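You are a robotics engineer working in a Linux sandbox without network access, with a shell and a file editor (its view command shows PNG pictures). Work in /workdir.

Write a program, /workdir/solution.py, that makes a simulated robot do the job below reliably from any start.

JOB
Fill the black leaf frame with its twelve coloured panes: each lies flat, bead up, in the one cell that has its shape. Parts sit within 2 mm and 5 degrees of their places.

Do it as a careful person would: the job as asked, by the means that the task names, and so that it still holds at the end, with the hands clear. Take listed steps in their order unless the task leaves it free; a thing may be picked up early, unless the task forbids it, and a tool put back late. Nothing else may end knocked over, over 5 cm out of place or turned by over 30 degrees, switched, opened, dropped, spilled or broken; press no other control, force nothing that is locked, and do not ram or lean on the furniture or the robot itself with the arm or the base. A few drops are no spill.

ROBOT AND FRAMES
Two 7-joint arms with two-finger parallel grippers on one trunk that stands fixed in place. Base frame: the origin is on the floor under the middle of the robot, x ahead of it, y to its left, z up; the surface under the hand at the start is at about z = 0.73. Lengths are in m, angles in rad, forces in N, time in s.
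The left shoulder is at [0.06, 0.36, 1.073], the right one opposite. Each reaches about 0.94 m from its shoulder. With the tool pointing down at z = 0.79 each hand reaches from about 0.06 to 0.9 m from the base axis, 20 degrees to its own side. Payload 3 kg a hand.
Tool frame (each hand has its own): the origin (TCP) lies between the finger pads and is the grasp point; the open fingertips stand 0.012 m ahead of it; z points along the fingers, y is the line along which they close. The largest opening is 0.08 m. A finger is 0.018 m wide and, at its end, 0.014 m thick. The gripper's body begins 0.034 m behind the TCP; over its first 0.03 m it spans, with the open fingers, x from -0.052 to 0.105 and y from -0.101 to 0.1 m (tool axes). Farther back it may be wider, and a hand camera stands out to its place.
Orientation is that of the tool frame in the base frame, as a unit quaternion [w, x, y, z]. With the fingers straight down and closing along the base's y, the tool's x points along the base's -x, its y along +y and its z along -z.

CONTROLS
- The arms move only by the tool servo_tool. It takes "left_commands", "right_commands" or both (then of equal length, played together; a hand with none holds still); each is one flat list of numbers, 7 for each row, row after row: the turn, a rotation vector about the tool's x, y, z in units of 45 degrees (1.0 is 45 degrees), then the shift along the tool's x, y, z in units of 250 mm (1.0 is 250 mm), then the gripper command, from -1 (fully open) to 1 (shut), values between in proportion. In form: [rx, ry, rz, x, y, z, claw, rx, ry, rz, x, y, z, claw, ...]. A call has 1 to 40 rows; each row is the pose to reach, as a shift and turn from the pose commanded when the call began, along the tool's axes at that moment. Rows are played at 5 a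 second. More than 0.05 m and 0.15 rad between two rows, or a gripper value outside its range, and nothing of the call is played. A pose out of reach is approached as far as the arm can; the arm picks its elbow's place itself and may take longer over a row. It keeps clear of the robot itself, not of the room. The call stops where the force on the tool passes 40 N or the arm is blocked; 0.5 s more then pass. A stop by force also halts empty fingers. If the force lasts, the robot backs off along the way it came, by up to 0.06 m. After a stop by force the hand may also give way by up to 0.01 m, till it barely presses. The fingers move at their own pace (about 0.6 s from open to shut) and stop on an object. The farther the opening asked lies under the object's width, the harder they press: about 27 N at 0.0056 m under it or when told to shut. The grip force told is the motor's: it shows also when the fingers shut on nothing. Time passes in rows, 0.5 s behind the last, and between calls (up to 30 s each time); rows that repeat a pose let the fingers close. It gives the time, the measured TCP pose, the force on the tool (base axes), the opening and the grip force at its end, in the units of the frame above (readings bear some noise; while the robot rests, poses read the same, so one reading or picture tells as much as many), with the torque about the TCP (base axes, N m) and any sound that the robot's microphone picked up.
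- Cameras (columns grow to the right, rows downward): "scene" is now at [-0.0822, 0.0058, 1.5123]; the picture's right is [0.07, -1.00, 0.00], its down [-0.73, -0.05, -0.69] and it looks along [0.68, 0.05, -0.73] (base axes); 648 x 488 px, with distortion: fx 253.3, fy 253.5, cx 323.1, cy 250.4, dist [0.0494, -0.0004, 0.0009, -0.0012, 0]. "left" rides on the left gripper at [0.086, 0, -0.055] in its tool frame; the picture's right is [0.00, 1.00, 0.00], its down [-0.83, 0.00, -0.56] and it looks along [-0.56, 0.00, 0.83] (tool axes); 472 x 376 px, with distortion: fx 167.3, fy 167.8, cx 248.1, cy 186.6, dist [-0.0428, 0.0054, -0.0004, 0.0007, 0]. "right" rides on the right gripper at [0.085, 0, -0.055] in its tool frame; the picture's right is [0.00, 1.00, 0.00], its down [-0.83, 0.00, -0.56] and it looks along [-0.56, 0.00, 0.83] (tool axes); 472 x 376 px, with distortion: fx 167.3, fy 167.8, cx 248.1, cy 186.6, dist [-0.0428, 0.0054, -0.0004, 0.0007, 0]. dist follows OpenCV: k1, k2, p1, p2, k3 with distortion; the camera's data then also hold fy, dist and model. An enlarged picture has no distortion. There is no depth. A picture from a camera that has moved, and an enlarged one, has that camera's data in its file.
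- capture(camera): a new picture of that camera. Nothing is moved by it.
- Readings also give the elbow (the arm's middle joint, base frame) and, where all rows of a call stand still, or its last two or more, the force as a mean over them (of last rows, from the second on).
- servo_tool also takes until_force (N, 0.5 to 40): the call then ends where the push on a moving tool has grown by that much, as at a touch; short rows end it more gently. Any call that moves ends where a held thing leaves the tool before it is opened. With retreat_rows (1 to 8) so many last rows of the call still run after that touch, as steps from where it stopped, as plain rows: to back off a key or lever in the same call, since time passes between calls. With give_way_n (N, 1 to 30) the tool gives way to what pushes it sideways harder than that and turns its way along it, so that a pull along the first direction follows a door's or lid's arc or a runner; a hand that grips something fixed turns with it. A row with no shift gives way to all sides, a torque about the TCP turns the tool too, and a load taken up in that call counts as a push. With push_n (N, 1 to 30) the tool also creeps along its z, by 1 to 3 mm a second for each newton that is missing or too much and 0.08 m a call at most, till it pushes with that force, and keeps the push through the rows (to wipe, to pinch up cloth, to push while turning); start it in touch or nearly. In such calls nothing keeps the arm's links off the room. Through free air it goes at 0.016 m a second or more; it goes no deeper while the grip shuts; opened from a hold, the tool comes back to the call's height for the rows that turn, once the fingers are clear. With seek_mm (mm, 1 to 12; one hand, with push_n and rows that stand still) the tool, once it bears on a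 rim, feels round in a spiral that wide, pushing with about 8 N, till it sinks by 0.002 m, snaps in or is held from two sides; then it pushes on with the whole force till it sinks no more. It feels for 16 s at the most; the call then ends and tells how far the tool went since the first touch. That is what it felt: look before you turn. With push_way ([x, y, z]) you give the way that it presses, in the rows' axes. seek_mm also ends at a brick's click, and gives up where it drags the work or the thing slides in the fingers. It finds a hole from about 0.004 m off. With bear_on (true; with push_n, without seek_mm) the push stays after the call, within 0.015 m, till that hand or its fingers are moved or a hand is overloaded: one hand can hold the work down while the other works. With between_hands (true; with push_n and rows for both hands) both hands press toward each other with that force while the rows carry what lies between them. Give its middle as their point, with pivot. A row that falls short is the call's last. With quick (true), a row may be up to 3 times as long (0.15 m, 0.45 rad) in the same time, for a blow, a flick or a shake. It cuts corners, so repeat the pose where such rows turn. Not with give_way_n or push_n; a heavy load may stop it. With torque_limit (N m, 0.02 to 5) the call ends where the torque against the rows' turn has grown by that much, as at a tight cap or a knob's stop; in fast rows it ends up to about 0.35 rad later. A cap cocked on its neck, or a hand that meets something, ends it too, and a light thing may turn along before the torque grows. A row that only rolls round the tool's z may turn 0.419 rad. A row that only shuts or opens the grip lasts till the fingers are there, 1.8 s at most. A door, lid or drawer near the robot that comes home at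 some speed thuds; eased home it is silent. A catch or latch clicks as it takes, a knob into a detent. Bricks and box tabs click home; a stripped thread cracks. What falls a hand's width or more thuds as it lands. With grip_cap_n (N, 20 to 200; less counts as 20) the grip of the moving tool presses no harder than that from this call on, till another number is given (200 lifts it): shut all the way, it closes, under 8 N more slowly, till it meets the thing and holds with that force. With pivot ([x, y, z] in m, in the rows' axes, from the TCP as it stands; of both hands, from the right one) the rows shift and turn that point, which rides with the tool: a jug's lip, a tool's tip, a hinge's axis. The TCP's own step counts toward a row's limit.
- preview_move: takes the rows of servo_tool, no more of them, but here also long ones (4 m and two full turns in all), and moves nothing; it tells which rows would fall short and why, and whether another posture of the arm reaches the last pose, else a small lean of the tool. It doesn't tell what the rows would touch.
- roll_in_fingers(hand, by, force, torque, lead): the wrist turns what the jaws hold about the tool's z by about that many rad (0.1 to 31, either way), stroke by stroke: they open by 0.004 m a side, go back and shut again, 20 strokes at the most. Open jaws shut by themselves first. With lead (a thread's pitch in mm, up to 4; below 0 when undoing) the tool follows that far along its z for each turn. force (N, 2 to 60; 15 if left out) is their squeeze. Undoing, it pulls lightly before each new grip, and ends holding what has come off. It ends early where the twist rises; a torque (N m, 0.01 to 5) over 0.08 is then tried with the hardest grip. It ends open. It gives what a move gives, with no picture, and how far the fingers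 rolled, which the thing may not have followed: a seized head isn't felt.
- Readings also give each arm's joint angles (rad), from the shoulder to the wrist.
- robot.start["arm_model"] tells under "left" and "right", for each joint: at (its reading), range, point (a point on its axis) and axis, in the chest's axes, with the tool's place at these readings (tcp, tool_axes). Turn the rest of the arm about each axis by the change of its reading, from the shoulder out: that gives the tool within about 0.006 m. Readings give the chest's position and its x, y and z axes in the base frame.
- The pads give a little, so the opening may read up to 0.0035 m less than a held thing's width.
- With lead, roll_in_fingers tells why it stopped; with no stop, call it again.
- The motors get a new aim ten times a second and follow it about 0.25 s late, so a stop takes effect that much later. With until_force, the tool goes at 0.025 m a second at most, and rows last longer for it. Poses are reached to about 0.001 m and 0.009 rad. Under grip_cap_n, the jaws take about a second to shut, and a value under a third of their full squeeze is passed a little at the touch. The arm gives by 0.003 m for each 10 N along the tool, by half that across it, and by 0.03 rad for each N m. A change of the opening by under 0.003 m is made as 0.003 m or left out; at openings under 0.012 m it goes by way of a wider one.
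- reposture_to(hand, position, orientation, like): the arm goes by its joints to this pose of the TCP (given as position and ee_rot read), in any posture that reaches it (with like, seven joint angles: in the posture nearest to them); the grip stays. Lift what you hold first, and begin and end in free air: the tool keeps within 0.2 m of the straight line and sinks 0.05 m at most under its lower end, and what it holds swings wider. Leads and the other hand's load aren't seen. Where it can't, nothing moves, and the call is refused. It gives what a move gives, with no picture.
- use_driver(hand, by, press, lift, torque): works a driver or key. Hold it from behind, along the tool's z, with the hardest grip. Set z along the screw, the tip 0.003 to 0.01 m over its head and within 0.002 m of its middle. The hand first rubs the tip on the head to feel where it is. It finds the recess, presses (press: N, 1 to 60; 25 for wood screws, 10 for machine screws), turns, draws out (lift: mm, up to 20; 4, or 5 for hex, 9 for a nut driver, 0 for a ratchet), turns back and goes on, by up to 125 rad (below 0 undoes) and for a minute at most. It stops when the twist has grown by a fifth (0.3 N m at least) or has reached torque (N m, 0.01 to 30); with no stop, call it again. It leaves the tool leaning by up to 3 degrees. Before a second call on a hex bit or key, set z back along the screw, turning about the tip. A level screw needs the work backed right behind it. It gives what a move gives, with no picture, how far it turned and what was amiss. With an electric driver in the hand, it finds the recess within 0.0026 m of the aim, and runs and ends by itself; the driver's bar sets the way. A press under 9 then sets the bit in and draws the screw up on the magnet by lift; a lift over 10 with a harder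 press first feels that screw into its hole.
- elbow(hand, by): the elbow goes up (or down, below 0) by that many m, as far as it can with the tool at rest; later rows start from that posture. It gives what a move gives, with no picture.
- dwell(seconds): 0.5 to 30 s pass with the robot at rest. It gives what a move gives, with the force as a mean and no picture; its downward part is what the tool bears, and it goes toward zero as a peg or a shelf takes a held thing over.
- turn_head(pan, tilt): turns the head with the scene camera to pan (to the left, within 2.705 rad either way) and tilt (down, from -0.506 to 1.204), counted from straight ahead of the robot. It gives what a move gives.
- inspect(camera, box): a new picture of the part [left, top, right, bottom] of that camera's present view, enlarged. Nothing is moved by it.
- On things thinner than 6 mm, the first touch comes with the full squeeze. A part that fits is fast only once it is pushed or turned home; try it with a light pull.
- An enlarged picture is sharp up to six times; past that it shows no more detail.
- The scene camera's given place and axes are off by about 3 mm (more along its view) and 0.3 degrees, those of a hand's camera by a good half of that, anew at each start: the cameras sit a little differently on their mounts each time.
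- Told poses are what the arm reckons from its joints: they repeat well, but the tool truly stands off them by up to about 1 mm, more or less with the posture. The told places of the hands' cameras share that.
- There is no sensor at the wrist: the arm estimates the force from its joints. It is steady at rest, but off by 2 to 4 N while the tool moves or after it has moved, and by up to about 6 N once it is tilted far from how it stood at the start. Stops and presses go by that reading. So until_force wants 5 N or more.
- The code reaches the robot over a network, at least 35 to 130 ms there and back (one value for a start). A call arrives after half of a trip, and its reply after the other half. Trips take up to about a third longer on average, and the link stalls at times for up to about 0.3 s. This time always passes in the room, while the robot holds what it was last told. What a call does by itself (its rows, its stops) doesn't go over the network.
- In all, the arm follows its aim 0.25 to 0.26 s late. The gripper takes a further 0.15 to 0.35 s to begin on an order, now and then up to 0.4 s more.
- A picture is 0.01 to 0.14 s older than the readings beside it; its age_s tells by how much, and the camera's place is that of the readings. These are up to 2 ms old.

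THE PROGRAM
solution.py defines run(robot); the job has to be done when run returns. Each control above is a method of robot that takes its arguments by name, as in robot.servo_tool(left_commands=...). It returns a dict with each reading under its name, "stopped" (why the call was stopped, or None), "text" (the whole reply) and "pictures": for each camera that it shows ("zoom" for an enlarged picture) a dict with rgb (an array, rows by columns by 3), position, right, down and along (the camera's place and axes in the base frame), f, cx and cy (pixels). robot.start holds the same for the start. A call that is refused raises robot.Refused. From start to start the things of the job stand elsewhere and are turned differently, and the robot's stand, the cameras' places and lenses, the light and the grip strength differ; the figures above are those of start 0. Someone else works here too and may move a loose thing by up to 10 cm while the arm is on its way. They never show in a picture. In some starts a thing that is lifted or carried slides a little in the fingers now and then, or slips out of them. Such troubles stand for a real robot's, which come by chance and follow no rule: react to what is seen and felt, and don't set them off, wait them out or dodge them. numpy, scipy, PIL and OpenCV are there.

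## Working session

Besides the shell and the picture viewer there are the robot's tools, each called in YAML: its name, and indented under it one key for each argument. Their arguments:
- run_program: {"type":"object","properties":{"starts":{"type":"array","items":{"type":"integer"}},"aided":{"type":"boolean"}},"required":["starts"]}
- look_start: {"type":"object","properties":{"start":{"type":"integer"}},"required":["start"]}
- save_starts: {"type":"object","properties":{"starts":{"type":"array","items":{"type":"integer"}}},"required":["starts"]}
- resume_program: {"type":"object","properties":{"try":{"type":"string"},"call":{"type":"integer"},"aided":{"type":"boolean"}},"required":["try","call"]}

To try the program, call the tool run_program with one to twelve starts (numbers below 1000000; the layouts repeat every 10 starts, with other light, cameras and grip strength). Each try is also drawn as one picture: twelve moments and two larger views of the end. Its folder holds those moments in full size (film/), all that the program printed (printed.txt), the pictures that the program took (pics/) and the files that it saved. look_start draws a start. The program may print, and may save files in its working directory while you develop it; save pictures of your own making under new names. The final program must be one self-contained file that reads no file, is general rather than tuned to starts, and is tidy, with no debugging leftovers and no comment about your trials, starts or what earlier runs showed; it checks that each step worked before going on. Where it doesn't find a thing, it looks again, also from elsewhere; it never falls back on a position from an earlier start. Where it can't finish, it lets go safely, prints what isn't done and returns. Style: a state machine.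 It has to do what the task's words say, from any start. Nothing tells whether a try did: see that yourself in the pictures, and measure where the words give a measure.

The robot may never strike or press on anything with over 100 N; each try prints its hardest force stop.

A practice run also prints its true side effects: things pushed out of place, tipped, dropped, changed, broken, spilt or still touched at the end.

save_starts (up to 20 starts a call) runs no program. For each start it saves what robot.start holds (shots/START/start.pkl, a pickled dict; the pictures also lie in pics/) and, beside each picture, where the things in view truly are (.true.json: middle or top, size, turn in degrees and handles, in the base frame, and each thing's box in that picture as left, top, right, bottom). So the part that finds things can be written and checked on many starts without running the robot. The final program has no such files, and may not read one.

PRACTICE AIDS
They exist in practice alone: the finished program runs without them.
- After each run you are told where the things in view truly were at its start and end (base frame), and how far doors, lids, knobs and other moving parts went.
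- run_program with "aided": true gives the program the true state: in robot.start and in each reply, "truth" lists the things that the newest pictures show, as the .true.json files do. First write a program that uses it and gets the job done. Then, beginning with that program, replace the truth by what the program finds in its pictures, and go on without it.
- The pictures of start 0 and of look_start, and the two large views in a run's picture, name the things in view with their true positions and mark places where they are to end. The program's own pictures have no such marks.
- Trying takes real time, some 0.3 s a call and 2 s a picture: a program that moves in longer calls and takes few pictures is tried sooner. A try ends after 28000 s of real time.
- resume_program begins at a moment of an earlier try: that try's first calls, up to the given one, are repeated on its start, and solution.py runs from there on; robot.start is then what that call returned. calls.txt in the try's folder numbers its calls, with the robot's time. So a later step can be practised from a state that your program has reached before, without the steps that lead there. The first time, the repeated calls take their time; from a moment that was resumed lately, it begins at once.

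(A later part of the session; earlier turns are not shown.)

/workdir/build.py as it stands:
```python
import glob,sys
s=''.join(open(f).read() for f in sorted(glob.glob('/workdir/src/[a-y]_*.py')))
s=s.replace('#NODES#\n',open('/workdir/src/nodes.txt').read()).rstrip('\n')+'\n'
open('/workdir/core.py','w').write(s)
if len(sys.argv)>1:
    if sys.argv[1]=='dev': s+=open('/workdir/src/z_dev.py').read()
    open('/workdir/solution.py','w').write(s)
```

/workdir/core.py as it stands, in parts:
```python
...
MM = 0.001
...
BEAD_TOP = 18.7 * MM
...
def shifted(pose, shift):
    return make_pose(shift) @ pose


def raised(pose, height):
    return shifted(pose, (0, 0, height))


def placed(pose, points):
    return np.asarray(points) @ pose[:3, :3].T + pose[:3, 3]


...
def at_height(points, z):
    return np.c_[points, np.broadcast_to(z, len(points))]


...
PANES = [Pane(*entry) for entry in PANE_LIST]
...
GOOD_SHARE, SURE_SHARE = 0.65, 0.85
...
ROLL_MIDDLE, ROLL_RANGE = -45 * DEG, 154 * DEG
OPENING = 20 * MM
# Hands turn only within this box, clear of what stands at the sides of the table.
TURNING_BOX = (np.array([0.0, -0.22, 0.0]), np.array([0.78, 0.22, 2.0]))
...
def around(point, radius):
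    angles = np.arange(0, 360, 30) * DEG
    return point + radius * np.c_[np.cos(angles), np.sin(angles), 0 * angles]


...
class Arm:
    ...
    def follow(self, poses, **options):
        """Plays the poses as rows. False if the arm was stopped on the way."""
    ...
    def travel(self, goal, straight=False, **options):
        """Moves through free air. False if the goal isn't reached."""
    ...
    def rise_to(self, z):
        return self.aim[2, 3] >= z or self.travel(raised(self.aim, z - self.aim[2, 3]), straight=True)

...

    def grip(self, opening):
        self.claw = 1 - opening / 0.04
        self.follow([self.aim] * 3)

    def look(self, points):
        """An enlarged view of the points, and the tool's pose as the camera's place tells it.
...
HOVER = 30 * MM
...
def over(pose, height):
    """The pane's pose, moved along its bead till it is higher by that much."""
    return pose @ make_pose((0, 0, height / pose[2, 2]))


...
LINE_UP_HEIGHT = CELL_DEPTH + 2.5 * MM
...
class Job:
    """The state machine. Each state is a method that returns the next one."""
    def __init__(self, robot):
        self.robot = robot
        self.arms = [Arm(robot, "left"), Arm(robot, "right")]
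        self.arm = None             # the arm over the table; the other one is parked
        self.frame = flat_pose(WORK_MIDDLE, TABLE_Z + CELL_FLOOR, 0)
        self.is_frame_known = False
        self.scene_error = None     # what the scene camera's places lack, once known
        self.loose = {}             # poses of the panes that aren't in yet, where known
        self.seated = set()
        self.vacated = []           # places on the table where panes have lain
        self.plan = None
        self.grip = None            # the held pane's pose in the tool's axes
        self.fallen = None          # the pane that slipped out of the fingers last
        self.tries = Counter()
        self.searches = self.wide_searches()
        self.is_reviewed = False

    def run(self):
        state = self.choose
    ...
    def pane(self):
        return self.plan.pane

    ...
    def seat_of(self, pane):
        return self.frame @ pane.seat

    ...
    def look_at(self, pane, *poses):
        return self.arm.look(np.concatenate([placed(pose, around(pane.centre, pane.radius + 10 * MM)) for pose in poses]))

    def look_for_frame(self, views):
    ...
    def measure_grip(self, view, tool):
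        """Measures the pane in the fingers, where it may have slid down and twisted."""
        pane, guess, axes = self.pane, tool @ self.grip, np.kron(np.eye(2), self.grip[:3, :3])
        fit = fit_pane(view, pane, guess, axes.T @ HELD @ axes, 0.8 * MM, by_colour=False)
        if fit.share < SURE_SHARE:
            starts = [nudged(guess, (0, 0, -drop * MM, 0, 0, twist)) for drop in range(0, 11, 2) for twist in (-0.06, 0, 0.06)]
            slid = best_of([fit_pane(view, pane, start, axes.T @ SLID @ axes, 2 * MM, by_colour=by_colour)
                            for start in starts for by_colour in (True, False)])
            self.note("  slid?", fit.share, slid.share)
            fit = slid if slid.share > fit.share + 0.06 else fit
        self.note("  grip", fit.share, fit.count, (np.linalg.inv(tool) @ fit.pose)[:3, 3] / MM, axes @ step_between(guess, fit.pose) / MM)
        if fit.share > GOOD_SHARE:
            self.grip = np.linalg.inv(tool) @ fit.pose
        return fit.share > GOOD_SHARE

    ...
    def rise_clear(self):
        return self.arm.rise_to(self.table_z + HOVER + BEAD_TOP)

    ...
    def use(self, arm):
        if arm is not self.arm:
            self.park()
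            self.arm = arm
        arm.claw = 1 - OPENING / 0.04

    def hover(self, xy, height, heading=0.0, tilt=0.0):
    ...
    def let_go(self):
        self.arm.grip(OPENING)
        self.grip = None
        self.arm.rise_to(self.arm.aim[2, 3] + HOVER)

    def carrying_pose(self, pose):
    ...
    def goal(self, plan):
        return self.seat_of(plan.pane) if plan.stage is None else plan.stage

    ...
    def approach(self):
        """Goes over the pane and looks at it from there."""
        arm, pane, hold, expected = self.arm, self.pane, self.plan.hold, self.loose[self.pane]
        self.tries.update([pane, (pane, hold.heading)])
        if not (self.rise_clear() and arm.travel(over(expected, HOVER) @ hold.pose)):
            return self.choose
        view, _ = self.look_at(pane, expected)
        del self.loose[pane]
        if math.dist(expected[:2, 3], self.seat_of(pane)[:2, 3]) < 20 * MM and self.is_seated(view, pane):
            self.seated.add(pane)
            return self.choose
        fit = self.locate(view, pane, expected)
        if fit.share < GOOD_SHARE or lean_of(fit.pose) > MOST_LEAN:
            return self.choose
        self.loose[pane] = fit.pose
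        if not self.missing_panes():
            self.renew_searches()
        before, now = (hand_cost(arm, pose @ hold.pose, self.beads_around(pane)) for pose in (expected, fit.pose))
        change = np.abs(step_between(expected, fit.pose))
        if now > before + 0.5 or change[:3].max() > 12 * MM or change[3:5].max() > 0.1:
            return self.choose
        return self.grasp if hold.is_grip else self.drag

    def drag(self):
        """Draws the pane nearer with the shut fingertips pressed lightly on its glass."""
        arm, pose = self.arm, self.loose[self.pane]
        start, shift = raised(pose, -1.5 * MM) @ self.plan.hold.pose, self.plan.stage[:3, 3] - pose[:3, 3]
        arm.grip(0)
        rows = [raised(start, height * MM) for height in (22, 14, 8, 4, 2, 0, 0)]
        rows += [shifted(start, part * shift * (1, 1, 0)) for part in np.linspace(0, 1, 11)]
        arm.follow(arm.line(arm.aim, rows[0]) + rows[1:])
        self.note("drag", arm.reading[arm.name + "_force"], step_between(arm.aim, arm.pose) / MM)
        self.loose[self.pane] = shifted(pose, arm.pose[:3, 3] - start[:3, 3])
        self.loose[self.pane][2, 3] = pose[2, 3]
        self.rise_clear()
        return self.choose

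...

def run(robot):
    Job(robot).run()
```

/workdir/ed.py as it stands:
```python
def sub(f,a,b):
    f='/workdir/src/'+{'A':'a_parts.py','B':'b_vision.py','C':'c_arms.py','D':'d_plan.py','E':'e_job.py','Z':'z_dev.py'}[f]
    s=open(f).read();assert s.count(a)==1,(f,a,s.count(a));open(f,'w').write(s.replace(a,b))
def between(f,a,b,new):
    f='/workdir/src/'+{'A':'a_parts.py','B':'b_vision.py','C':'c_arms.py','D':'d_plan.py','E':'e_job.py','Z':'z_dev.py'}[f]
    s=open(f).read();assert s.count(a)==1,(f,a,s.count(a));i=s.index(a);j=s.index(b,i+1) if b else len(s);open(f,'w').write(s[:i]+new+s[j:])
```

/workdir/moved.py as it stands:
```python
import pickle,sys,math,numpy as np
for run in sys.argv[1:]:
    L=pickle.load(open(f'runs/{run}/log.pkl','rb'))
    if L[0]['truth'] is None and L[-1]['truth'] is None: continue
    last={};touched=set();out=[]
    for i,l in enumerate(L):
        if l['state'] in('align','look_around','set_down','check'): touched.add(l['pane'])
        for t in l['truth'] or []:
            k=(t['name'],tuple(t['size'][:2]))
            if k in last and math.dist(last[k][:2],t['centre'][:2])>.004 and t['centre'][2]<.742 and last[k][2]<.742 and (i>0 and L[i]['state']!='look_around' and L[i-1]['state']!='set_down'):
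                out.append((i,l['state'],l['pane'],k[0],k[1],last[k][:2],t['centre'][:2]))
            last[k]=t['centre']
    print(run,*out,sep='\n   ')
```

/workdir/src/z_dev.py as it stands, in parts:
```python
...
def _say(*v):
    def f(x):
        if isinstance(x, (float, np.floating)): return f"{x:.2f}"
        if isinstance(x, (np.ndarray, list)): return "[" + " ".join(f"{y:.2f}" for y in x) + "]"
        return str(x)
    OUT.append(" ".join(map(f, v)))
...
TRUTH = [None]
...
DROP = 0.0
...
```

```bash
cd /workdir && python - <<'EOF'
import glob,re,numpy as np
o=[]
for f in sorted(glob.glob('runs/01[0-9]_*/log.txt')):
    L=open(f).read().split('\n')
    for a,b in zip(L,L[1:]):
        if 'slid?' in a:
            s0,s1=map(float,a.split()[1:]);m=re.match(r'\s+grip ([\d.]+) (\d+) \[(.*?)\] \[(.*?)\]',b);st=np.array(m[4].split(),float)
            if s1>s0+.055:o.append((s0,s1,int(m[2]),round(st[2],1),round(st[4]),round(st[5])))
for x in sorted(o): print('%.2f>%.2f n%d z%.1f ry%d rz%d'%x,end=' | ')
EOF
```

```text
0.05>0.25 n51 z4.3 ry230 rz57 | 0.08>0.95 n446 z0.8 ry7 rz-3 | 0.10>0.95 n305 z1.0 ry7 rz2 | 0.12>0.94 n276 z-0.6 ry83 rz134 | 0.13>0.89 n353 z4.2 ry2 rz-59 | 0.13>0.95 n307 z0.5 ry7 rz0 | 0.16>0.89 n338 z7.6 ry2 rz-72 | 0.17>0.92 n437 z2.0 ry-7 rz-35 | 0.18>0.80 n233 z3.1 ry-3 rz57 | 0.18>0.84 n330 z1.6 ry4 rz55 | 0.18>0.86 n185 z2.6 ry5 rz-60 | 0.19>0.88 n387 z4.1 ry2 rz56 | 0.20>0.78 n143 z2.1 ry27 rz45 | 0.20>0.85 n365 z3.0 ry5 rz-44 | 0.20>0.89 n242 z0.2 ry12 rz4 | 0.20>0.90 n430 z2.8 ry2 rz-42 | 0.21>0.89 n168 z3.2 ry7 rz65 | 0.21>0.93 n236 z0.6 ry8 rz-10 | 0.22>0.85 n312 z2.2 ry15 rz49 | 0.22>0.96 n247 z1.6 ry-11 rz56 | 0.22>0.97 n174 z1.4 ry8 rz3 | 0.24>0.90 n49 z0.7 ry-53 rz18 | 0.27>0.90 n263 z1.3 ry20 rz-6 | 0.27>0.92 n325 z0.6 ry12 rz2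 | 0.29>0.90 n308 z1.0 ry1 rz-26 | 0.33>0.94 n183 z5.7 ry11 rz-69 | 0.35>0.83 n301 z1.0 ry4 rz37 | 0.38>0.87 n114 z0.7 ry50 rz37 | 0.46>0.87 n303 z0.7 ry4 rz2 | 0.58>0.83 n169 z4.3 ry6 rz54 | 0.59>0.68 n80 z-0.5 ry62 rz-6 | 0.68>0.79 n48 z0.5 ry62 rz-35 | 0.69>0.86 n407 z-0.8 ry-29 rz-40 | 0.70>0.81 n83 z-18.9 ry-13 rz-6 | 0.74>0.95 n65 z2.1 ry80 rz10 | 0.75>0.92 n439 z-0.5 ry23 rz-2 | 0.76>0.94 n237 z-0.3 ry73 rz20 | 0.78>0.85 n141 z2.0 ry59 rz16 | 0.79>0.88 n141 z1.7 ry48 rz10 | 0.79>0.90 n146 z1.9 ry23 rz7 | 0.80>0.91 n234 z-0.2 ry60 rz19 | 0.81>0.89 n146 z2.3 ry52 rz9 | 0.83>0.94 n242 z-0.1 ry51 rz26 | 0.84>0.94 n241 z-0.2 ry57 rz12 | 0.85>0.96 n250 z-0.1 ry51 rz16 | 
```

```bash
cd /workdir && cat > e3.py <<'EOF'
from ed import *
sub('E','''        if fit.share < SURE_SHARE:
            starts = [''','''        if fit.share < 0.75:
            starts = [''')
sub('E','''        return self.arm.look(np.concatenate([placed(pose, around(pane.centre, pane.radius + 10 * MM)) for pose in poses]))
''','''        points = np.r_[around(pane.centre, pane.radius + 10 * MM), around((0, 0, BEAD_TOP), 10 * MM)]
        return self.arm.look(np.concatenate([placed(pose, points) for pose in poses]))
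''')
sub('C','OPENING = 20 * MM\n','NARROW, WIDE = 20 * MM, 80 * MM\n')
sub('C','''    def grip(self, opening):
        self.claw = 1 - opening / 0.04
        self.follow([self.aim] * 3)
''','''    def set_fingers(self, opening):
        claw = 1 - 2 * opening / WIDE
        if claw != self.claw:
            self.claw = claw
            self.follow([self.aim] * 3)

    def spread_fingers(self):
        """Takes the fingers out of the camera's way, unless the hand leans sideways."""
        if abs(self.aim[2, 1]) < 0.15:
            self.set_fingers(WIDE)
''')
sub('E','''            self.arm = arm
        arm.claw = 1 - OPENING / 0.04
''','''            self.arm = arm
''')
sub('E','''        self.arm.grip(OPENING)
        self.grip = None
        self.arm.rise_to(self.arm.aim[2, 3] + HOVER)
''','''        self.arm.set_fingers(NARROW)
        self.grip = None
        if self.arm.rise_to(self.arm.aim[2, 3] + HOVER):
            self.arm.spread_fingers()
''')
sub('E','''        if not (self.rise_clear() and arm.travel(over(expected, HOVER) @ hold.pose)):
            return self.choose
''','''        goal = over(expected, HOVER) @ hold.pose
        if abs(goal[2, 1]) > 0.15:
            arm.set_fingers(NARROW)
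        if not (self.rise_clear() and arm.travel(goal)):
            return self.choose
        arm.spread_fingers()
''')
sub('E','''        arm.grip(0)
        rows = [raised(start, height''','''        arm.set_fingers(0)
        rows = [raised(start, height''')
sub('E','''        self.is_reviewed = False
        if not arm.follow''','''        self.is_reviewed = False
        arm.set_fingers(NARROW)
        if not arm.follow''')
sub('E','''        arm.grip(0)
        if not arm.holds_bead:
            arm.grip(OPENING)
''','''        arm.set_fingers(0)
        if not arm.holds_bead:
            arm.set_fingers(NARROW)
''')
EOF
python e3.py; grep -n "OPENING\|\.grip(" src/*.py
```

```text
(no output)
```

```bash
cd /workdir && python build.py dev && python -c "import solution"
cat > ok.py <<'EOF'
"""Digest of dev runs: weakest fits, troubles."""
import sys,re,glob,numpy as np
for f in sorted(glob.glob(f'runs/{sys.argv[1]}_*/log.txt')):
    s=open(f).read()
    g=lambda p:np.array([[float(x) for x in m] for m in re.findall(p,s)]).reshape(-1,2)
    look,grip,fr,se=g(r' look ([\d.]+) (\d+)'),g(r' grip ([\d.]+) (\d+)'),g(r'   frame ([\d.]+) (\d+)'),g(r'seated \d+ ([\d.]+) \d+ ([\d.]+)')
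    lag=[float(x) for x in re.findall(r'   insert (-?[\d.]+)',s)]
    print(f[5:-8],'look',np.sort(look[:,0])[:2],'grip',grip.min(0),'frame',fr.min(0),'seat',np.sort(se[:,0])[:2],se[:,1].max(),'lag',max(lag),'n_align',s.count('   align '),
      {k:s.count(k) for k in ('STOPPED','preview short','fallen','slid?','\ndrag') if s.count(k)})
EOF
python ok.py 014
```

```text
014_start100 look [0.89 0.92] grip [  0.76 137.  ] frame [ 0.9 60. ] seat [0.67 0.68] 1.65 lag 0.76 n_align 35 {'slid?': 4}
014_start101 look [0.84 0.86] grip [ 0.7 99. ] frame [ 0.87 47.  ] seat [0.67 0.67] 2.12 lag 1.04 n_align 34 {'fallen': 1, 'slid?': 9, '\ndrag': 1}
014_start102 look [0.88 0.88] grip [  0.75 168.  ] frame [ 0.9 61. ] seat [0.65 0.66] 1.86 lag 0.27 n_align 34 {'slid?': 5}
014_start103 look [0.9  0.91] grip [  0.8 141. ] frame [ 0.88 64.  ] seat [0.65 0.67] 1.56 lag 0.42 n_align 34 {'slid?': 5}
014_start104 look [0.92 0.92] grip [ 0.85 90.  ] frame [  0.9 113. ] seat [0.68 0.69] 1.4 lag 0.45 n_align 34 {'slid?': 2}
014_start105 look [0.03 0.87] grip [  0.78 133.  ] frame [ 0.88 80.  ] seat [0.65 0.67] 2.57 lag 0.23 n_align 35 {'fallen': 1, 'slid?': 8}
014_start106 look [0.86 0.86] grip [ 0.62 37.  ] frame [ 0.81 36.  ] seat [0.67 0.68] 1.79 lag 0.29 n_align 37 {'slid?': 8}
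014_start107 look [0.78 0.8 ] grip [ 0.79 58.  ] frame [ 0.83 37.  ] seat [0.61 0.69] 1.6 lag 0.32 n_align 34 {'STOPPED': 1, 'fallen': 2, 'slid?': 3, '\ndrag': 1}
014_start108 look [0.64 0.85] grip [ 0.25 48.  ] frame [ 0.26 21.  ] seat [0.56 0.56] 1.98 lag 0.16 n_align 26 {'STOPPED': 2, 'fallen': 3, 'slid?': 5, '\ndrag': 1}
014_start109 look [0.11 0.85] grip [  0.73 130.  ] frame [ 0.85 74.  ] seat [0.66 0.66] 2.13 lag 0.34 n_align 29 {'STOPPED': 1, 'fallen': 2, 'slid?': 14}
```

run_program:
  starts: [116,117,118,111,119,113]
  aided: true

```text
start 116: the program ran to its end; ended at 536 s after 325 calls; force stops 0; side effects: none; picture: runs/015_start116/film.png
truly, at the start (base frame, m): leaf pane middle [0.588, -0.239, 0.739], turned 0.0 degrees; leaf pane middle [0.659, 0.23, 0.739], turned -145.0 degrees; leaf pane middle [0.702, -0.254, 0.739], turned 144.0 degrees; leaf pane middle [0.808, 0.285, 0.739], turned 151.0 degrees; leaf pane middle [0.85, -0.162, 0.739], turned -94.0 degrees; leaf pane middle [0.692, 0.309, 0.739], turned 91.0 degrees; leaf pane middle [0.708, -0.174, 0.739], turned 37.0 degrees; leaf pane middle [0.863, 0.191, 0.739], turned 30.0 degrees; leaf pane middle [0.544, 0.24, 0.739], turned 109.0 degrees; leaf pane middle [0.537, -0.122, 0.739], turned -87.0 degrees; leaf pane middle [0.473, 0.069, 0.739], turned 104.0 degrees; leaf pane middle [0.884, -0.236, 0.74], turned 108.0 degrees; letter s block middle [0.675, 0.385, 0.742], turned -65.0 degrees; leaf frame middle [0.71, 0.008, 0.736], turned -90.0 degrees; large silicone mat middle [0.71, 0.01, 0.731], turned -90.0 degrees; letter n block middle [0.61, 0.445, 0.742], turned -165.0 degrees
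truly, at the end (base frame, m): leaf pane middle [0.654, -0.04, 0.745], turned -90.0 degrees; leaf pane middle [0.681, -0.049, 0.745], turned -89.0 degrees; leaf pane middle [0.723, -0.049, 0.745], turned -90.0 degrees; leaf pane middle [0.734, -0.039, 0.745], turned -89.0 degrees; leaf pane middle [0.761, -0.008, 0.745], turned -90.0 degrees; leaf pane middle [0.763, 0.03, 0.745], turned -90.0 degrees; leaf pane middle [0.729, 0.059, 0.745], turned -91.0 degrees; leaf pane middle [0.718, 0.067, 0.745], turned -90.0 degrees; leaf pane middle [0.679, 0.062, 0.745], turned -90.0 degrees; leaf pane middle [0.652, 0.058, 0.745], turned -90.0 degrees; leaf pane middle [0.681, 0.01, 0.745], turned -90.0 degrees; leaf pane middle [0.624, 0.003, 0.745], turned -89.0 degrees; brass lock middle [0.6, 0.535, 0.741], turned -75.0 degrees; letter n block middle [0.61, 0.445, 0.742], turned -165.0 degrees; iron chase middle [0.69, 0.61, 0.742], turned -90.0 degrees; letter s block middle [0.675, 0.385, 0.742], turned -65.0 degrees
open [] {'survey': 1, 'approach': 16, 'insert': 12, 'check': 12, 'set_down': 3, 'review': 1}

start 117: the program ran to its end; ended at 571 s after 334 calls; force stops 0; side effects: none; picture: runs/015_start117/film.png
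truly, at the start (base frame, m): leaf pane middle [0.558, -0.264, 0.739], turned -3.0 degrees; leaf pane middle [0.701, 0.185, 0.739], turned -160.0 degrees; leaf pane middle [0.727, -0.258, 0.739], turned 144.0 degrees; leaf pane middle [0.876, 0.303, 0.739], turned 108.0 degrees; leaf pane middle [0.829, -0.158, 0.739], turned -98.0 degrees; leaf pane middle [0.696, 0.289, 0.739], turned 79.0 degrees; leaf pane middle [0.687, -0.175, 0.739], turned 39.0 degrees; leaf pane middle [0.822, 0.196, 0.739], turned 31.0 degrees; leaf pane middle [0.522, 0.19, 0.739], turned 123.0 degrees; leaf pane middle [0.505, -0.089, 0.739], turned -123.0 degrees; leaf pane middle [0.502, 0.087, 0.739], turned 49.0 degrees; leaf pane middle [0.922, -0.219, 0.74], turned 102.0 degrees; leaf frame middle [0.71, 0.008, 0.736], turned -90.0 degrees; large silicone mat middle [0.71, 0.01, 0.731], turned -90.0 degrees; letter s block middle [0.675, 0.385, 0.742], turned -65.0 degrees; letter n block middle [0.61, 0.445, 0.742], turned -165.0 degrees
truly, at the end (base frame, m): leaf pane middle [0.654, -0.041, 0.745], turned -90.0 degrees; leaf pane middle [0.681, -0.048, 0.745], turned -89.0 degrees; leaf pane middle [0.723, -0.049, 0.745], turned -90.0 degrees; leaf pane middle [0.734, -0.039, 0.745], turned -90.0 degrees; leaf pane middle [0.761, -0.007, 0.745], turned -90.0 degrees; leaf pane middle [0.764, 0.029, 0.745], turned -90.0 degrees; leaf pane middle [0.729, 0.058, 0.745], turned -90.0 degrees; leaf pane middle [0.717, 0.067, 0.745], turned -90.0 degrees; leaf pane middle [0.68, 0.062, 0.745], turned -90.0 degrees; leaf pane middle [0.652, 0.058, 0.745], turned -90.0 degrees; leaf pane middle [0.68, 0.009, 0.745], turned -90.0 degrees; leaf pane middle [0.624, 0.003, 0.745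], turned -89.0 degrees; brass lock middle [0.6, 0.535, 0.741], turned -75.0 degrees; letter n block middle [0.61, 0.445, 0.742], turned -165.0 degrees; iron chase middle [0.69, 0.61, 0.742], turned -90.0 degrees; letter s block middle [0.675, 0.385, 0.742], turned -65.0 degrees
open [] {'survey': 1, 'approach': 19, 'insert': 12, 'check': 12, 'set_down': 2, 'review': 1}

start 118: the program ran to its end; ended at 547 s after 323 calls; force stops 0; side effects: none; picture: runs/015_start118/film.png
truly, at the start (base frame, m): leaf pane middle [0.494, -0.155, 0.739], turned 4.0 degrees; leaf pane middle [0.736, 0.18, 0.739], turned -172.0 degrees; leaf pane middle [0.702, -0.253, 0.739], turned 144.0 degrees; leaf pane middle [0.821, 0.279, 0.739], turned 154.0 degrees; leaf pane middle [0.866, -0.154, 0.739], turned -87.0 degrees; leaf pane middle [0.692, 0.258, 0.739], turned 97.0 degrees; leaf pane middle [0.695, -0.175, 0.739], turned 38.0 degrees; leaf pane middle [0.83, 0.194, 0.739], turned 35.0 degrees; leaf pane middle [0.514, 0.254, 0.739], turned 79.0 degrees; leaf pane middle [0.519, -0.029, 0.739], turned -129.0 degrees; leaf pane middle [0.489, 0.112, 0.739], turned 47.0 degrees; leaf pane middle [0.921, -0.227, 0.74], turned 111.0 degrees; letter s block middle [0.675, 0.385, 0.742], turned -65.0 degrees; letter n block middle [0.61, 0.445, 0.742], turned -165.0 degrees; letter a block middle [0.75, 0.43, 0.742], turned 80.0 degrees; brass lock middle [0.6, 0.535, 0.741], turned -75.0 degrees
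truly, at the end (base frame, m): leaf pane middle [0.654, -0.04, 0.745], turned -90.0 degrees; leaf pane middle [0.681, -0.048, 0.745], turned -90.0 degrees; leaf pane middle [0.723, -0.049, 0.745], turned -90.0 degrees; leaf pane middle [0.734, -0.039, 0.745], turned -89.0 degrees; leaf pane middle [0.761, -0.007, 0.745], turned -89.0 degrees; leaf pane middle [0.763, 0.029, 0.745], turned -90.0 degrees; leaf pane middle [0.729, 0.059, 0.745], turned -91.0 degrees; leaf pane middle [0.717, 0.067, 0.745], turned -90.0 degrees; leaf pane middle [0.679, 0.062, 0.745], turned -90.0 degrees; leaf pane middle [0.652, 0.058, 0.745], turned -90.0 degrees; leaf pane middle [0.681, 0.01, 0.745], turned -90.0 degrees; leaf pane middle [0.623, 0.003, 0.745], turned -89.0 degrees; brass lock middle [0.6, 0.535, 0.741], turned -75.0 degrees; letter n block middle [0.61, 0.445, 0.742], turned -165.0 degrees; iron chase middle [0.69, 0.61, 0.742], turned -90.0 degrees; letter s block middle [0.675, 0.385, 0.742], turned -65.0 degrees
open [] {'survey': 1, 'approach': 16, 'insert': 13, 'check': 12, 'set_down': 2, 'review': 1}

start 111: the program ran to its end; ended at 542 s after 312 calls; force stops 0; side effects: none; picture: runs/015_start111/film.png
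truly, at the start (base frame, m): leaf pane middle [0.491, -0.153, 0.739], turned 5.0 degrees; leaf pane middle [0.667, 0.217, 0.739], turned -163.0 degrees; leaf pane middle [0.702, -0.253, 0.739], turned 144.0 degrees; leaf pane middle [0.91, 0.139, 0.739], turned 147.0 degrees; leaf pane middle [0.821, -0.159, 0.739], turned -87.0 degrees; leaf pane middle [0.698, 0.28, 0.739], turned 96.0 degrees; leaf pane middle [0.69, -0.174, 0.739], turned 39.0 degrees; leaf pane middle [0.822, 0.199, 0.739], turned 43.0 degrees; leaf pane middle [0.568, 0.255, 0.739], turned 103.0 degrees; leaf pane middle [0.586, -0.174, 0.739], turned -96.0 degrees; leaf pane middle [0.556, 0.172, 0.739], turned 73.0 degrees; leaf pane middle [0.855, -0.244, 0.74], turned 73.0 degrees; leaf frame middle [0.71, 0.009, 0.736], turned -90.0 degrees; large silicone mat middle [0.71, 0.01, 0.731], turned -90.0 degrees; letter s block middle [0.675, 0.385, 0.742], turned -65.0 degrees; letter n block middle [0.61, 0.445, 0.742], turned -165.0 degrees
truly, at the end (base frame, m): leaf pane middle [0.654, -0.04, 0.745], turned -90.0 degrees; leaf pane middle [0.681, -0.048, 0.745], turned -89.0 degrees; leaf pane middle [0.723, -0.049, 0.745], turned -90.0 degrees; leaf pane middle [0.734, -0.039, 0.745], turned -90.0 degrees; leaf pane middle [0.761, -0.007, 0.745], turned -90.0 degrees; leaf pane middle [0.763, 0.03, 0.745], turned -90.0 degrees; leaf pane middle [0.729, 0.059, 0.745], turned -90.0 degrees; leaf pane middle [0.717, 0.067, 0.745], turned -90.0 degrees; leaf pane middle [0.679, 0.062, 0.745], turned -90.0 degrees; leaf pane middle [0.652, 0.058, 0.745], turned -90.0 degrees; leaf pane middle [0.681, 0.01, 0.745], turned -90.0 degrees; leaf pane middle [0.623, 0.003, 0.745], turned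 -90.0 degrees; brass lock middle [0.6, 0.535, 0.741], turned -75.0 degrees; letter n block middle [0.61, 0.445, 0.742], turned -165.0 degrees; iron chase middle [0.69, 0.61, 0.742], turned -90.0 degrees; letter s block middle [0.675, 0.385, 0.742], turned -65.0 degrees
open [] {'survey': 1, 'approach': 17, 'insert': 12, 'check': 12, 'set_down': 1, 'review': 1}

start 119: the program ran to its end; ended at 551 s after 322 calls; force stops 0; side effects: none; picture: runs/015_start119/film.png
truly, at the start (base frame, m): leaf pane middle [0.514, -0.142, 0.739], turned 30.0 degrees; leaf pane middle [0.698, 0.209, 0.739], turned -151.0 degrees; leaf pane middle [0.702, -0.254, 0.739], turned 144.0 degrees; leaf pane middle [0.913, 0.183, 0.739], turned 132.0 degrees; leaf pane middle [0.891, -0.161, 0.739], turned -78.0 degrees; leaf pane middle [0.711, 0.279, 0.739], turned 87.0 degrees; leaf pane middle [0.694, -0.174, 0.739], turned 37.0 degrees; leaf pane middle [0.826, 0.222, 0.739], turned 33.0 degrees; leaf pane middle [0.531, 0.259, 0.739], turned 124.0 degrees; leaf pane middle [0.603, -0.188, 0.739], turned -85.0 degrees; leaf pane middle [0.506, 0.091, 0.739], turned 58.0 degrees; leaf pane middle [0.836, -0.27, 0.74], turned 86.0 degrees; leaf frame middle [0.71, 0.008, 0.736], turned -90.0 degrees; large silicone mat middle [0.71, 0.01, 0.731], turned -90.0 degrees; letter s block middle [0.675, 0.385, 0.742], turned -65.0 degrees; letter a block middle [0.75, 0.43, 0.742], turned 80.0 degrees
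truly, at the end (base frame, m): leaf pane middle [0.654, -0.04, 0.745], turned -90.0 degrees; leaf pane middle [0.682, -0.048, 0.745], turned -89.0 degrees; leaf pane middle [0.723, -0.049, 0.745], turned -90.0 degrees; leaf pane middle [0.734, -0.04, 0.745], turned -90.0 degrees; leaf pane middle [0.761, -0.007, 0.745], turned -90.0 degrees; leaf pane middle [0.764, 0.029, 0.745], turned -90.0 degrees; leaf pane middle [0.73, 0.058, 0.745], turned -91.0 degrees; leaf pane middle [0.717, 0.067, 0.745], turned -90.0 degrees; leaf pane middle [0.679, 0.062, 0.745], turned -90.0 degrees; leaf pane middle [0.652, 0.057, 0.745], turned -90.0 degrees; leaf pane middle [0.681, 0.01, 0.745], turned -90.0 degrees; leaf pane middle [0.624, 0.003, 0.745], turned -90.0 degrees; brass lock middle [0.6, 0.535, 0.741], turned -75.0 degrees; letter n block middle [0.61, 0.445, 0.742], turned -165.0 degrees; iron chase middle [0.69, 0.61, 0.742], turned -90.0 degrees; letter s block middle [0.675, 0.385, 0.742], turned -65.0 degrees
open [] {'survey': 1, 'approach': 17, 'insert': 12, 'check': 12, 'set_down': 2, 'review': 1}

start 113: the program ran to its end; ended at 538 s after 307 calls; force stops 0; side effects: none; picture: runs/015_start113/film.png
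truly, at the start (base frame, m): leaf pane middle [0.498, -0.204, 0.739], turned 7.0 degrees; leaf pane middle [0.674, 0.261, 0.739], turned -139.0 degrees; leaf pane middle [0.652, -0.204, 0.739], turned 144.0 degrees; leaf pane middle [0.902, 0.277, 0.739], turned 160.0 degrees; leaf pane middle [0.774, -0.136, 0.739], turned -95.0 degrees; leaf pane middle [0.63, 0.339, 0.739], turned 104.0 degrees; leaf pane middle [0.645, -0.126, 0.739], turned 38.0 degrees; leaf pane middle [0.896, 0.125, 0.739], turned 22.0 degrees; leaf pane middle [0.508, 0.334, 0.739], turned 117.0 degrees; leaf pane middle [0.467, 0.006, 0.739], turned -127.0 degrees; leaf pane middle [0.487, 0.209, 0.739], turned 80.0 degrees; leaf pane middle [0.75, -0.23, 0.74], turned 91.0 degrees; letter s block middle [0.625, 0.435, 0.742], turned -65.0 degrees; leaf frame middle [0.66, 0.058, 0.736], turned -90.0 degrees; large silicone mat middle [0.66, 0.06, 0.731], turned -90.0 degrees; letter n block middle [0.56, 0.495, 0.742], turned -165.0 degrees
truly, at the end (base frame, m): leaf pane middle [0.604, 0.01, 0.745], turned -90.0 degrees; leaf pane middle [0.631, 0.001, 0.745], turned -90.0 degrees; leaf pane middle [0.672, 0.001, 0.745], turned -90.0 degrees; leaf pane middle [0.684, 0.01, 0.745], turned -90.0 degrees; leaf pane middle [0.711, 0.043, 0.745], turned -90.0 degrees; leaf pane middle [0.713, 0.079, 0.745], turned -90.0 degrees; leaf pane middle [0.679, 0.109, 0.745], turned -90.0 degrees; leaf pane middle [0.667, 0.116, 0.745], turned -90.0 degrees; leaf pane middle [0.63, 0.112, 0.745], turned -91.0 degrees; leaf pane middle [0.602, 0.107, 0.745], turned -90.0 degrees; leaf pane middle [0.631, 0.06, 0.745], turned -90.0 degrees; leaf pane middle [0.574, 0.053, 0.745], turned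 -90.0 degrees; brass lock middle [0.55, 0.585, 0.741], turned -75.0 degrees; letter n block middle [0.56, 0.495, 0.742], turned -165.0 degrees; letter s block middle [0.625, 0.435, 0.742], turned -65.0 degrees; iron chase middle [0.64, 0.66, 0.742], turned -90.0 degrees
open [] {'survey': 1, 'approach': 14, 'insert': 12, 'check': 12, 'set_down': 2, 'review': 1}
```

```bash
cd /workdir; python ok.py 015; python moved.py $(ls runs | grep ^015) | cut -c1-110; for s in 117 111 118; do echo == $s; grep -E "^approach|^drag|^review|fallen|insert [1-9]|seated [0-9]+ 0\.[0-5]|look 0\.[0-8]" runs/015_start$s/log.txt | sed -E 's/ cpu [0-9.]+//' | tail -n 15 | cut -c1-100; done
```

```text
015_start111 look [0.86 0.91] grip [  0.77 142.  ] frame [ 0.87 63.  ] seat [0.7 0.7] 1.09 lag 0.69 n_align 30 {'\ndrag': 2}
015_start113 look [0.92 0.94] grip [  0.81 153.  ] frame [ 0.89 76.  ] seat [0.66 0.68] 1.74 lag 0.66 n_align 31 {}
015_start116 look [0.88 0.89] grip [ 0.8 52. ] frame [ 0.9 61. ] seat [0.67 0.67] 1.47 lag 0.51 n_align 34 {}
015_start117 look [0.84 0.89] grip [ 0.82 50.  ] frame [ 0.86 99.  ] seat [0.58 0.64] 1.51 lag 0.71 n_align 32 {'fallen': 1, 'slid?': 3, '\ndrag': 1}
015_start118 look [0.79 0.83] grip [ 0.8 46. ] frame [ 0.87 82.  ] seat [0.55 0.67] 1.82 lag 1.22 n_align 38 {'fallen': 3, '\ndrag': 1}
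015_start119 look [0.89 0.9 ] grip [  0.84 138.  ] frame [ 0.88 61.  ] seat [0.66 0.67] 1.63 lag 0.65 n_align 35 {}
015_start111
   (64, 'approach', 3, 'leaf pane', (0.067, 0.064), [0.91, 0.139], [0.906, 0.14])
   (66, 'approach', 3, 'leaf pane', (0.067, 0.064), [0.906, 0.14], [0.868, 0.152])
015_start113
015_start116
015_start117
   (72, 'approach', 11, 'leaf pane', (0.025, 0.056), [0.922, -0.219], [0.875, -0.229])
015_start118
   (71, 'approach', 11, 'leaf pane', (0.025, 0.056), [0.921, -0.227], [0.873, -0.233])
015_start119
== 117
approach call 168 t 283.60 pane 7 left h 248 tilt 0 cost 0.08 
approach call 185 t 311.00 pane 5 left h 22 tilt 0 cost 0.13 
approach call 210 t 359.90 pane 4 right h 158 tilt -10 cost 0.57 
approach call 233 t 398.90 pane 3 left h 112 tilt 20 cost 1.73 [0.52 0.19]
approach call 247 t 426.70 pane 3 left h 158 tilt 0 cost 0.10 
   seated 3 0.58 266 1.51 3.81 0.38
approach call 270 t 461.00 pane 11 right h 89 tilt 40 cost 2.64 [0.89 -0.22]
drag call 273 t 471.50
approach call 277 t 479.20 pane 11 right h 68 tilt 20 cost 1.93 [0.72 -0.25]
   look 0.84 240 [0.59 0.38 -0.42 -2.01 4.78 12.38]
   fallen 0.84 240 [891.94 -221.33 728.74] 1.12
approach call 291 t 505.50 pane 11 right h 202 tilt 0 cost 0.08 
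review call 308 t 536.20
approach call 323 t 541.20 pane 6 right h 248 tilt 0 cost 0.31 
approach call 327 t 555.50 pane 3 right h 292 tilt 0 cost 0.04 
== 111
approach call 136 t 256.10 pane 1 left h 68 tilt 0 cost 0.05 
approach call 154 t 280.80 pane 7 left h 248 tilt 0 cost 0.09 
approach call 171 t 308.10 pane 8 left h 112 tilt 0 cost 0.11 
approach call 194 t 339.50 pane 5 left h 158 tilt 0 cost 0.14 
approach call 215 t 382.00 pane 11 right h 292 tilt -10 cost 1.42 
   look 0.86 192 [-0.22 1.99 -0.45 1.84 8.15 46.58]
approach call 241 t 431.40 pane 3 left h 15 tilt 40 cost 2.74 [0.87 0.15]
drag call 244 t 442.10
approach call 248 t 449.70 pane 3 left h 22 tilt 20 cost 1.91 [0.82 0.19]
approach call 252 t 456.00 pane 3 left h 18 tilt 40 cost 2.74 [0.86 0.15]
drag call 254 t 459.60
approach call 258 t 467.40 pane 3 left h 68 tilt 20 cost 2.04 [0.82 0.19]
approach call 262 t 474.10 pane 3 left h 22 tilt 20 cost 1.91 [0.56 0.17]
approach call 275 t 495.90 pane 3 left h 112 tilt 0 cost 0.09 
review call 294 t 522.80
== 118
   insert 1.22 [-2.30 -0.90 4.40]
approach call 231 t 384.50 pane 4 right h 292 tilt 20 cost 1.89 [0.69 -0.17]
   look 0.83 264 [0.90 -0.21 -0.63 0.60 6.50 43.27]
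   fallen 0.83 264 [868.49 -151.10 730.48] 0.39
approach call 245 t 421.10 pane 4 right h 158 tilt 0 cost 0.12 
approach call 262 t 445.00 pane 11 right h 79 tilt 40 cost 2.65 [0.89 -0.22]
   look 0.87 191 [-0.29 2.34 -1.25 8.75 8.58 9.19]
drag call 265 t 452.30
approach call 269 t 459.80 pane 11 right h 68 tilt 20 cost 1.81 [0.49 -0.16]
   look 0.79 225 [1.00 0.51 -0.91 2.10 4.34 7.52]
   fallen 0.79 226 [890.79 -223.33 729.03] 0.97
approach call 283 t 487.10 pane 11 right h 202 tilt 0 cost 0.07 
   look 0.83 276 [-1.11 -1.12 -1.07 13.39 -5.62 -14.13]
   fallen 0.83 277 [492.86 -155.44 729.64] 0.88
review call 304 t 524.80
```

```bash
cd /workdir && cat > e4.py <<'EOF'
from ed import *
sub('E','raised(pose, -1.5 * MM) @ self.plan.hold.pose','raised(pose, -2 * MM) @ self.plan.hold.pose')
sub('Z','''def run(robot):''','''OFFSET = 0.6
def _bad_insert(self):
    arm = self.arm
    if self.tries[self.pane] < 5 and RNG.random() < OFFSET:
        a, r = RNG.uniform(0, 6.28), RNG.uniform(1.0, 3.0) * MM
        goal = shifted(arm.aim, (r * math.cos(a), r * math.sin(a), 0))
        arm.follow([raised(goal, 8 * MM), raised(goal, 4 * MM), goal, goal])
        _say("   FORCED OFFSET", r / MM)
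        if RNG.random() < 0.75:
            arm.follow([raised(goal, -(LINE_UP_HEIGHT - 3 * MM))] * 3)
            self.let_go(); del self.loose[self.pane]; self.seated.add(self.pane)
            return self.check
    return _insert(self)
_insert = Job.insert
_bad_insert.__name__ = "insert"
Job.insert = _bad_insert
_is_seated = Job.is_seated
def _told_seated(self, view, pane):
    r = _is_seated(self, view, pane)
    c = placed(self.seat_of(pane), pane.centre)
    near = [t for t in TRUTH[0] or [] if t["name"] == "leaf pane"]
    lo, hi = placed(self.seat_of(pane), at_height(pane.outline, 0)).min(0), placed(self.seat_of(pane), at_height(pane.outline, 0)).max(0)
    t = min(near, key=lambda t: math.dist(t["centre"][:2], (lo + hi)[:2] / 2), default=None)
    _say("   verdict", PANES.index(pane), r, t and (t["tilt"], t["centre"][2], round(math.dist(t["centre"][:2], (lo + hi)[:2] / 2) / MM, 1)))
    return r
Job.is_seated = _told_seated
def run(robot):''')
EOF
python e4.py && python build.py dev && python -c "import solution"
```

```text
(no output)
```

run_program:
  starts: [120,122,124,125]
  aided: true

```text
start 120: the program ran to its end; ended at 534 s after 350 calls; force stops 0; side effects: none; picture: runs/016_start120/film.png
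truly, at the start (base frame, m): leaf pane middle [0.533, -0.236, 0.739], turned -11.0 degrees; leaf pane middle [0.716, 0.188, 0.739], turned -173.0 degrees; leaf pane middle [0.701, -0.255, 0.739], turned 141.0 degrees; leaf pane middle [0.872, 0.282, 0.739], turned 135.0 degrees; leaf pane middle [0.84, -0.162, 0.739], turned -102.0 degrees; leaf pane middle [0.682, 0.254, 0.739], turned 85.0 degrees; leaf pane middle [0.695, -0.176, 0.739], turned 38.0 degrees; leaf pane middle [0.845, 0.191, 0.739], turned 32.0 degrees; leaf pane middle [0.528, 0.147, 0.739], turned 112.0 degrees; leaf pane middle [0.484, -0.074, 0.739], turned -82.0 degrees; leaf pane middle [0.6, 0.174, 0.739], turned 68.0 degrees; leaf pane middle [0.794, -0.256, 0.74], turned 71.0 degrees; leaf frame middle [0.71, 0.008, 0.736], turned -90.0 degrees; large silicone mat middle [0.71, 0.01, 0.731], turned -90.0 degrees; letter s block middle [0.675, 0.385, 0.742], turned -65.0 degrees; letter a block middle [0.75, 0.43, 0.742], turned 80.0 degrees
truly, at the end (base frame, m): leaf pane middle [0.654, -0.041, 0.745], turned -90.0 degrees; leaf pane middle [0.681, -0.048, 0.745], turned -89.0 degrees; leaf pane middle [0.723, -0.049, 0.745], turned -89.0 degrees; leaf pane middle [0.734, -0.039, 0.745], turned -90.0 degrees; leaf pane middle [0.761, -0.007, 0.745], turned -90.0 degrees; leaf pane middle [0.763, 0.029, 0.745], turned -90.0 degrees; leaf pane middle [0.729, 0.058, 0.746], turned -90.0 degrees; leaf pane middle [0.717, 0.067, 0.745], turned -90.0 degrees; leaf pane middle [0.679, 0.061, 0.745], turned -91.0 degrees; leaf pane middle [0.652, 0.057, 0.745], turned -90.0 degrees; leaf pane middle [0.681, 0.01, 0.745], turned -90.0 degrees; leaf pane middle [0.623, 0.003, 0.745],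 turned -90.0 degrees; brass lock middle [0.6, 0.535, 0.741], turned -75.0 degrees; letter n block middle [0.61, 0.445, 0.742], turned -165.0 degrees; iron chase middle [0.69, 0.61, 0.742], turned -90.0 degrees; letter s block middle [0.675, 0.385, 0.742], turned -65.0 degrees
open [] {'survey': 1, 'approach': 17, 'insert': 15, 'check': 13, 'set_down': 1, 'review': 1}

start 122: the program ran to its end; ended at 505 s after 310 calls; force stops 0; side effects: none; picture: runs/016_start122/film.png
truly, at the start (base frame, m): leaf pane middle [0.533, -0.208, 0.739], turned 1.0 degrees; leaf pane middle [0.69, 0.244, 0.739], turned 160.0 degrees; leaf pane middle [0.655, -0.203, 0.739], turned 144.0 degrees; leaf pane middle [0.896, 0.24, 0.739], turned 155.0 degrees; leaf pane middle [0.779, -0.12, 0.739], turned -86.0 degrees; leaf pane middle [0.651, 0.327, 0.739], turned 68.0 degrees; leaf pane middle [0.645, -0.125, 0.739], turned 38.0 degrees; leaf pane middle [0.787, 0.257, 0.739], turned 55.0 degrees; leaf pane middle [0.484, 0.232, 0.739], turned 116.0 degrees; leaf pane middle [0.543, -0.12, 0.739], turned -105.0 degrees; leaf pane middle [0.453, 0.101, 0.739], turned 108.0 degrees; leaf pane middle [0.835, -0.189, 0.74], turned 112.0 degrees; letter s block middle [0.625, 0.435, 0.742], turned -65.0 degrees; leaf frame middle [0.66, 0.059, 0.736], turned -90.0 degrees; large silicone mat middle [0.66, 0.06, 0.731], turned -90.0 degrees; letter n block middle [0.56, 0.495, 0.742], turned -165.0 degrees
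truly, at the end (base frame, m): leaf pane middle [0.604, 0.009, 0.745], turned -89.0 degrees; leaf pane middle [0.631, 0.002, 0.745], turned -89.0 degrees; leaf pane middle [0.672, 0.002, 0.745], turned -90.0 degrees; leaf pane middle [0.684, 0.011, 0.745], turned -89.0 degrees; leaf pane middle [0.711, 0.043, 0.745], turned -90.0 degrees; leaf pane middle [0.714, 0.079, 0.745], turned -91.0 degrees; leaf pane middle [0.679, 0.109, 0.745], turned -90.0 degrees; leaf pane middle [0.667, 0.117, 0.745], turned -90.0 degrees; leaf pane middle [0.629, 0.112, 0.745], turned -90.0 degrees; leaf pane middle [0.601, 0.107, 0.745], turned -89.0 degrees; leaf pane middle [0.63, 0.059, 0.745], turned -90.0 degrees; leaf pane middle [0.573, 0.053, 0.745], turned -90.0 degrees; brass lock middle [0.55, 0.585, 0.741], turned -75.0 degrees; letter n block middle [0.56, 0.495, 0.742], turned -165.0 degrees; letter s block middle [0.625, 0.435, 0.742], turned -65.0 degrees; iron chase middle [0.64, 0.66, 0.742], turned -90.0 degrees
open [] {'survey': 1, 'approach': 14, 'insert': 12, 'check': 12, 'recover': 1, 'look_around': 1, 'set_down': 1, 'review': 1}

start 124: the program ran to its end; ended at 618 s after 373 calls; force stops 0; side effects: none; picture: runs/016_start124/film.png
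truly, at the start (base frame, m): leaf pane middle [0.544, -0.195, 0.739], turned -17.0 degrees; leaf pane middle [0.686, 0.237, 0.739], turned -169.0 degrees; leaf pane middle [0.652, -0.204, 0.739], turned 144.0 degrees; leaf pane middle [0.887, 0.238, 0.739], turned 122.0 degrees; leaf pane middle [0.878, -0.044, 0.739], turned -93.0 degrees; leaf pane middle [0.63, 0.309, 0.739], turned 81.0 degrees; leaf pane middle [0.645, -0.126, 0.739], turned 38.0 degrees; leaf pane middle [0.777, 0.278, 0.739], turned 49.0 degrees; leaf pane middle [0.518, 0.289, 0.739], turned 113.0 degrees; leaf pane middle [0.434, -0.056, 0.739], turned -76.0 degrees; leaf pane middle [0.474, 0.193, 0.739], turned 54.0 degrees; leaf pane middle [0.756, -0.175, 0.74], turned 120.0 degrees; letter s block middle [0.625, 0.435, 0.742], turned -65.0 degrees; leaf frame middle [0.66, 0.058, 0.736], turned -90.0 degrees; large silicone mat middle [0.66, 0.06, 0.731], turned -90.0 degrees; letter n block middle [0.56, 0.495, 0.742], turned -165.0 degrees
truly, at the end (base frame, m): leaf pane middle [0.605, 0.01, 0.745], turned -90.0 degrees; leaf pane middle [0.631, 0.002, 0.745], turned -89.0 degrees; leaf pane middle [0.673, 0.001, 0.745], turned -90.0 degrees; leaf pane middle [0.684, 0.011, 0.745], turned -90.0 degrees; leaf pane middle [0.711, 0.043, 0.745], turned -89.0 degrees; leaf pane middle [0.713, 0.079, 0.745], turned -89.0 degrees; leaf pane middle [0.68, 0.11, 0.745], turned -90.0 degrees; leaf pane middle [0.668, 0.117, 0.745], turned -90.0 degrees; leaf pane middle [0.629, 0.111, 0.745], turned -90.0 degrees; leaf pane middle [0.602, 0.107, 0.745], turned -91.0 degrees; leaf pane middle [0.63, 0.06, 0.745], turned -89.0 degrees; leaf pane middle [0.574, 0.053, 0.745], turned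 -90.0 degrees; brass lock middle [0.55, 0.585, 0.741], turned -75.0 degrees; letter n block middle [0.56, 0.495, 0.742], turned -165.0 degrees; letter s block middle [0.625, 0.435, 0.742], turned -65.0 degrees; iron chase middle [0.64, 0.66, 0.742], turned -90.0 degrees
open [] {'survey': 1, 'approach': 18, 'insert': 16, 'check': 13, 'put_back': 2, 'set_down': 4, 'review': 1}

start 125: the program ran to its end; ended at 589 s after 373 calls; force stops 0; side effects: none; picture: runs/016_start125/film.png
truly, at the start (base frame, m): leaf pane middle [0.452, -0.172, 0.739], turned -10.0 degrees; leaf pane middle [0.654, 0.228, 0.739], turned -156.0 degrees; leaf pane middle [0.652, -0.204, 0.739], turned 144.0 degrees; leaf pane middle [0.897, 0.254, 0.739], turned 164.0 degrees; leaf pane middle [0.825, -0.112, 0.739], turned -80.0 degrees; leaf pane middle [0.655, 0.322, 0.739], turned 113.0 degrees; leaf pane middle [0.645, -0.126, 0.739], turned 38.0 degrees; leaf pane middle [0.786, 0.281, 0.739], turned 40.0 degrees; leaf pane middle [0.548, 0.328, 0.739], turned 66.0 degrees; leaf pane middle [0.538, -0.119, 0.739], turned -102.0 degrees; leaf pane middle [0.525, 0.228, 0.739], turned 77.0 degrees; leaf pane middle [0.801, -0.185, 0.74], turned 92.0 degrees; letter s block middle [0.625, 0.435, 0.742], turned -65.0 degrees; letter n block middle [0.56, 0.495, 0.742], turned -165.0 degrees; leaf frame middle [0.66, 0.058, 0.736], turned -90.0 degrees; large silicone mat middle [0.66, 0.06, 0.731], turned -90.0 degrees
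truly, at the end (base frame, m): leaf pane middle [0.604, 0.009, 0.745], turned -89.0 degrees; leaf pane middle [0.631, 0.001, 0.745], turned -91.0 degrees; leaf pane middle [0.673, 0.001, 0.745], turned -90.0 degrees; leaf pane middle [0.684, 0.011, 0.745], turned -89.0 degrees; leaf pane middle [0.711, 0.043, 0.745], turned -90.0 degrees; leaf pane middle [0.713, 0.079, 0.745], turned -90.0 degrees; leaf pane middle [0.68, 0.109, 0.745], turned -90.0 degrees; leaf pane middle [0.668, 0.116, 0.745], turned -90.0 degrees; leaf pane middle [0.629, 0.112, 0.745], turned -89.0 degrees; leaf pane middle [0.602, 0.108, 0.745], turned -90.0 degrees; leaf pane middle [0.631, 0.06, 0.745], turned -90.0 degrees; leaf pane middle [0.573, 0.053, 0.745], turned -89.0 degrees; brass lock middle [0.55, 0.585, 0.741], turned -75.0 degrees; letter n block middle [0.56, 0.495, 0.742], turned -165.0 degrees; letter s block middle [0.625, 0.435, 0.742], turned -65.0 degrees; iron chase middle [0.64, 0.66, 0.742], turned -90.0 degrees
open [] {'survey': 1, 'approach': 19, 'insert': 16, 'check': 15, 'set_down': 1, 'review': 1}
```

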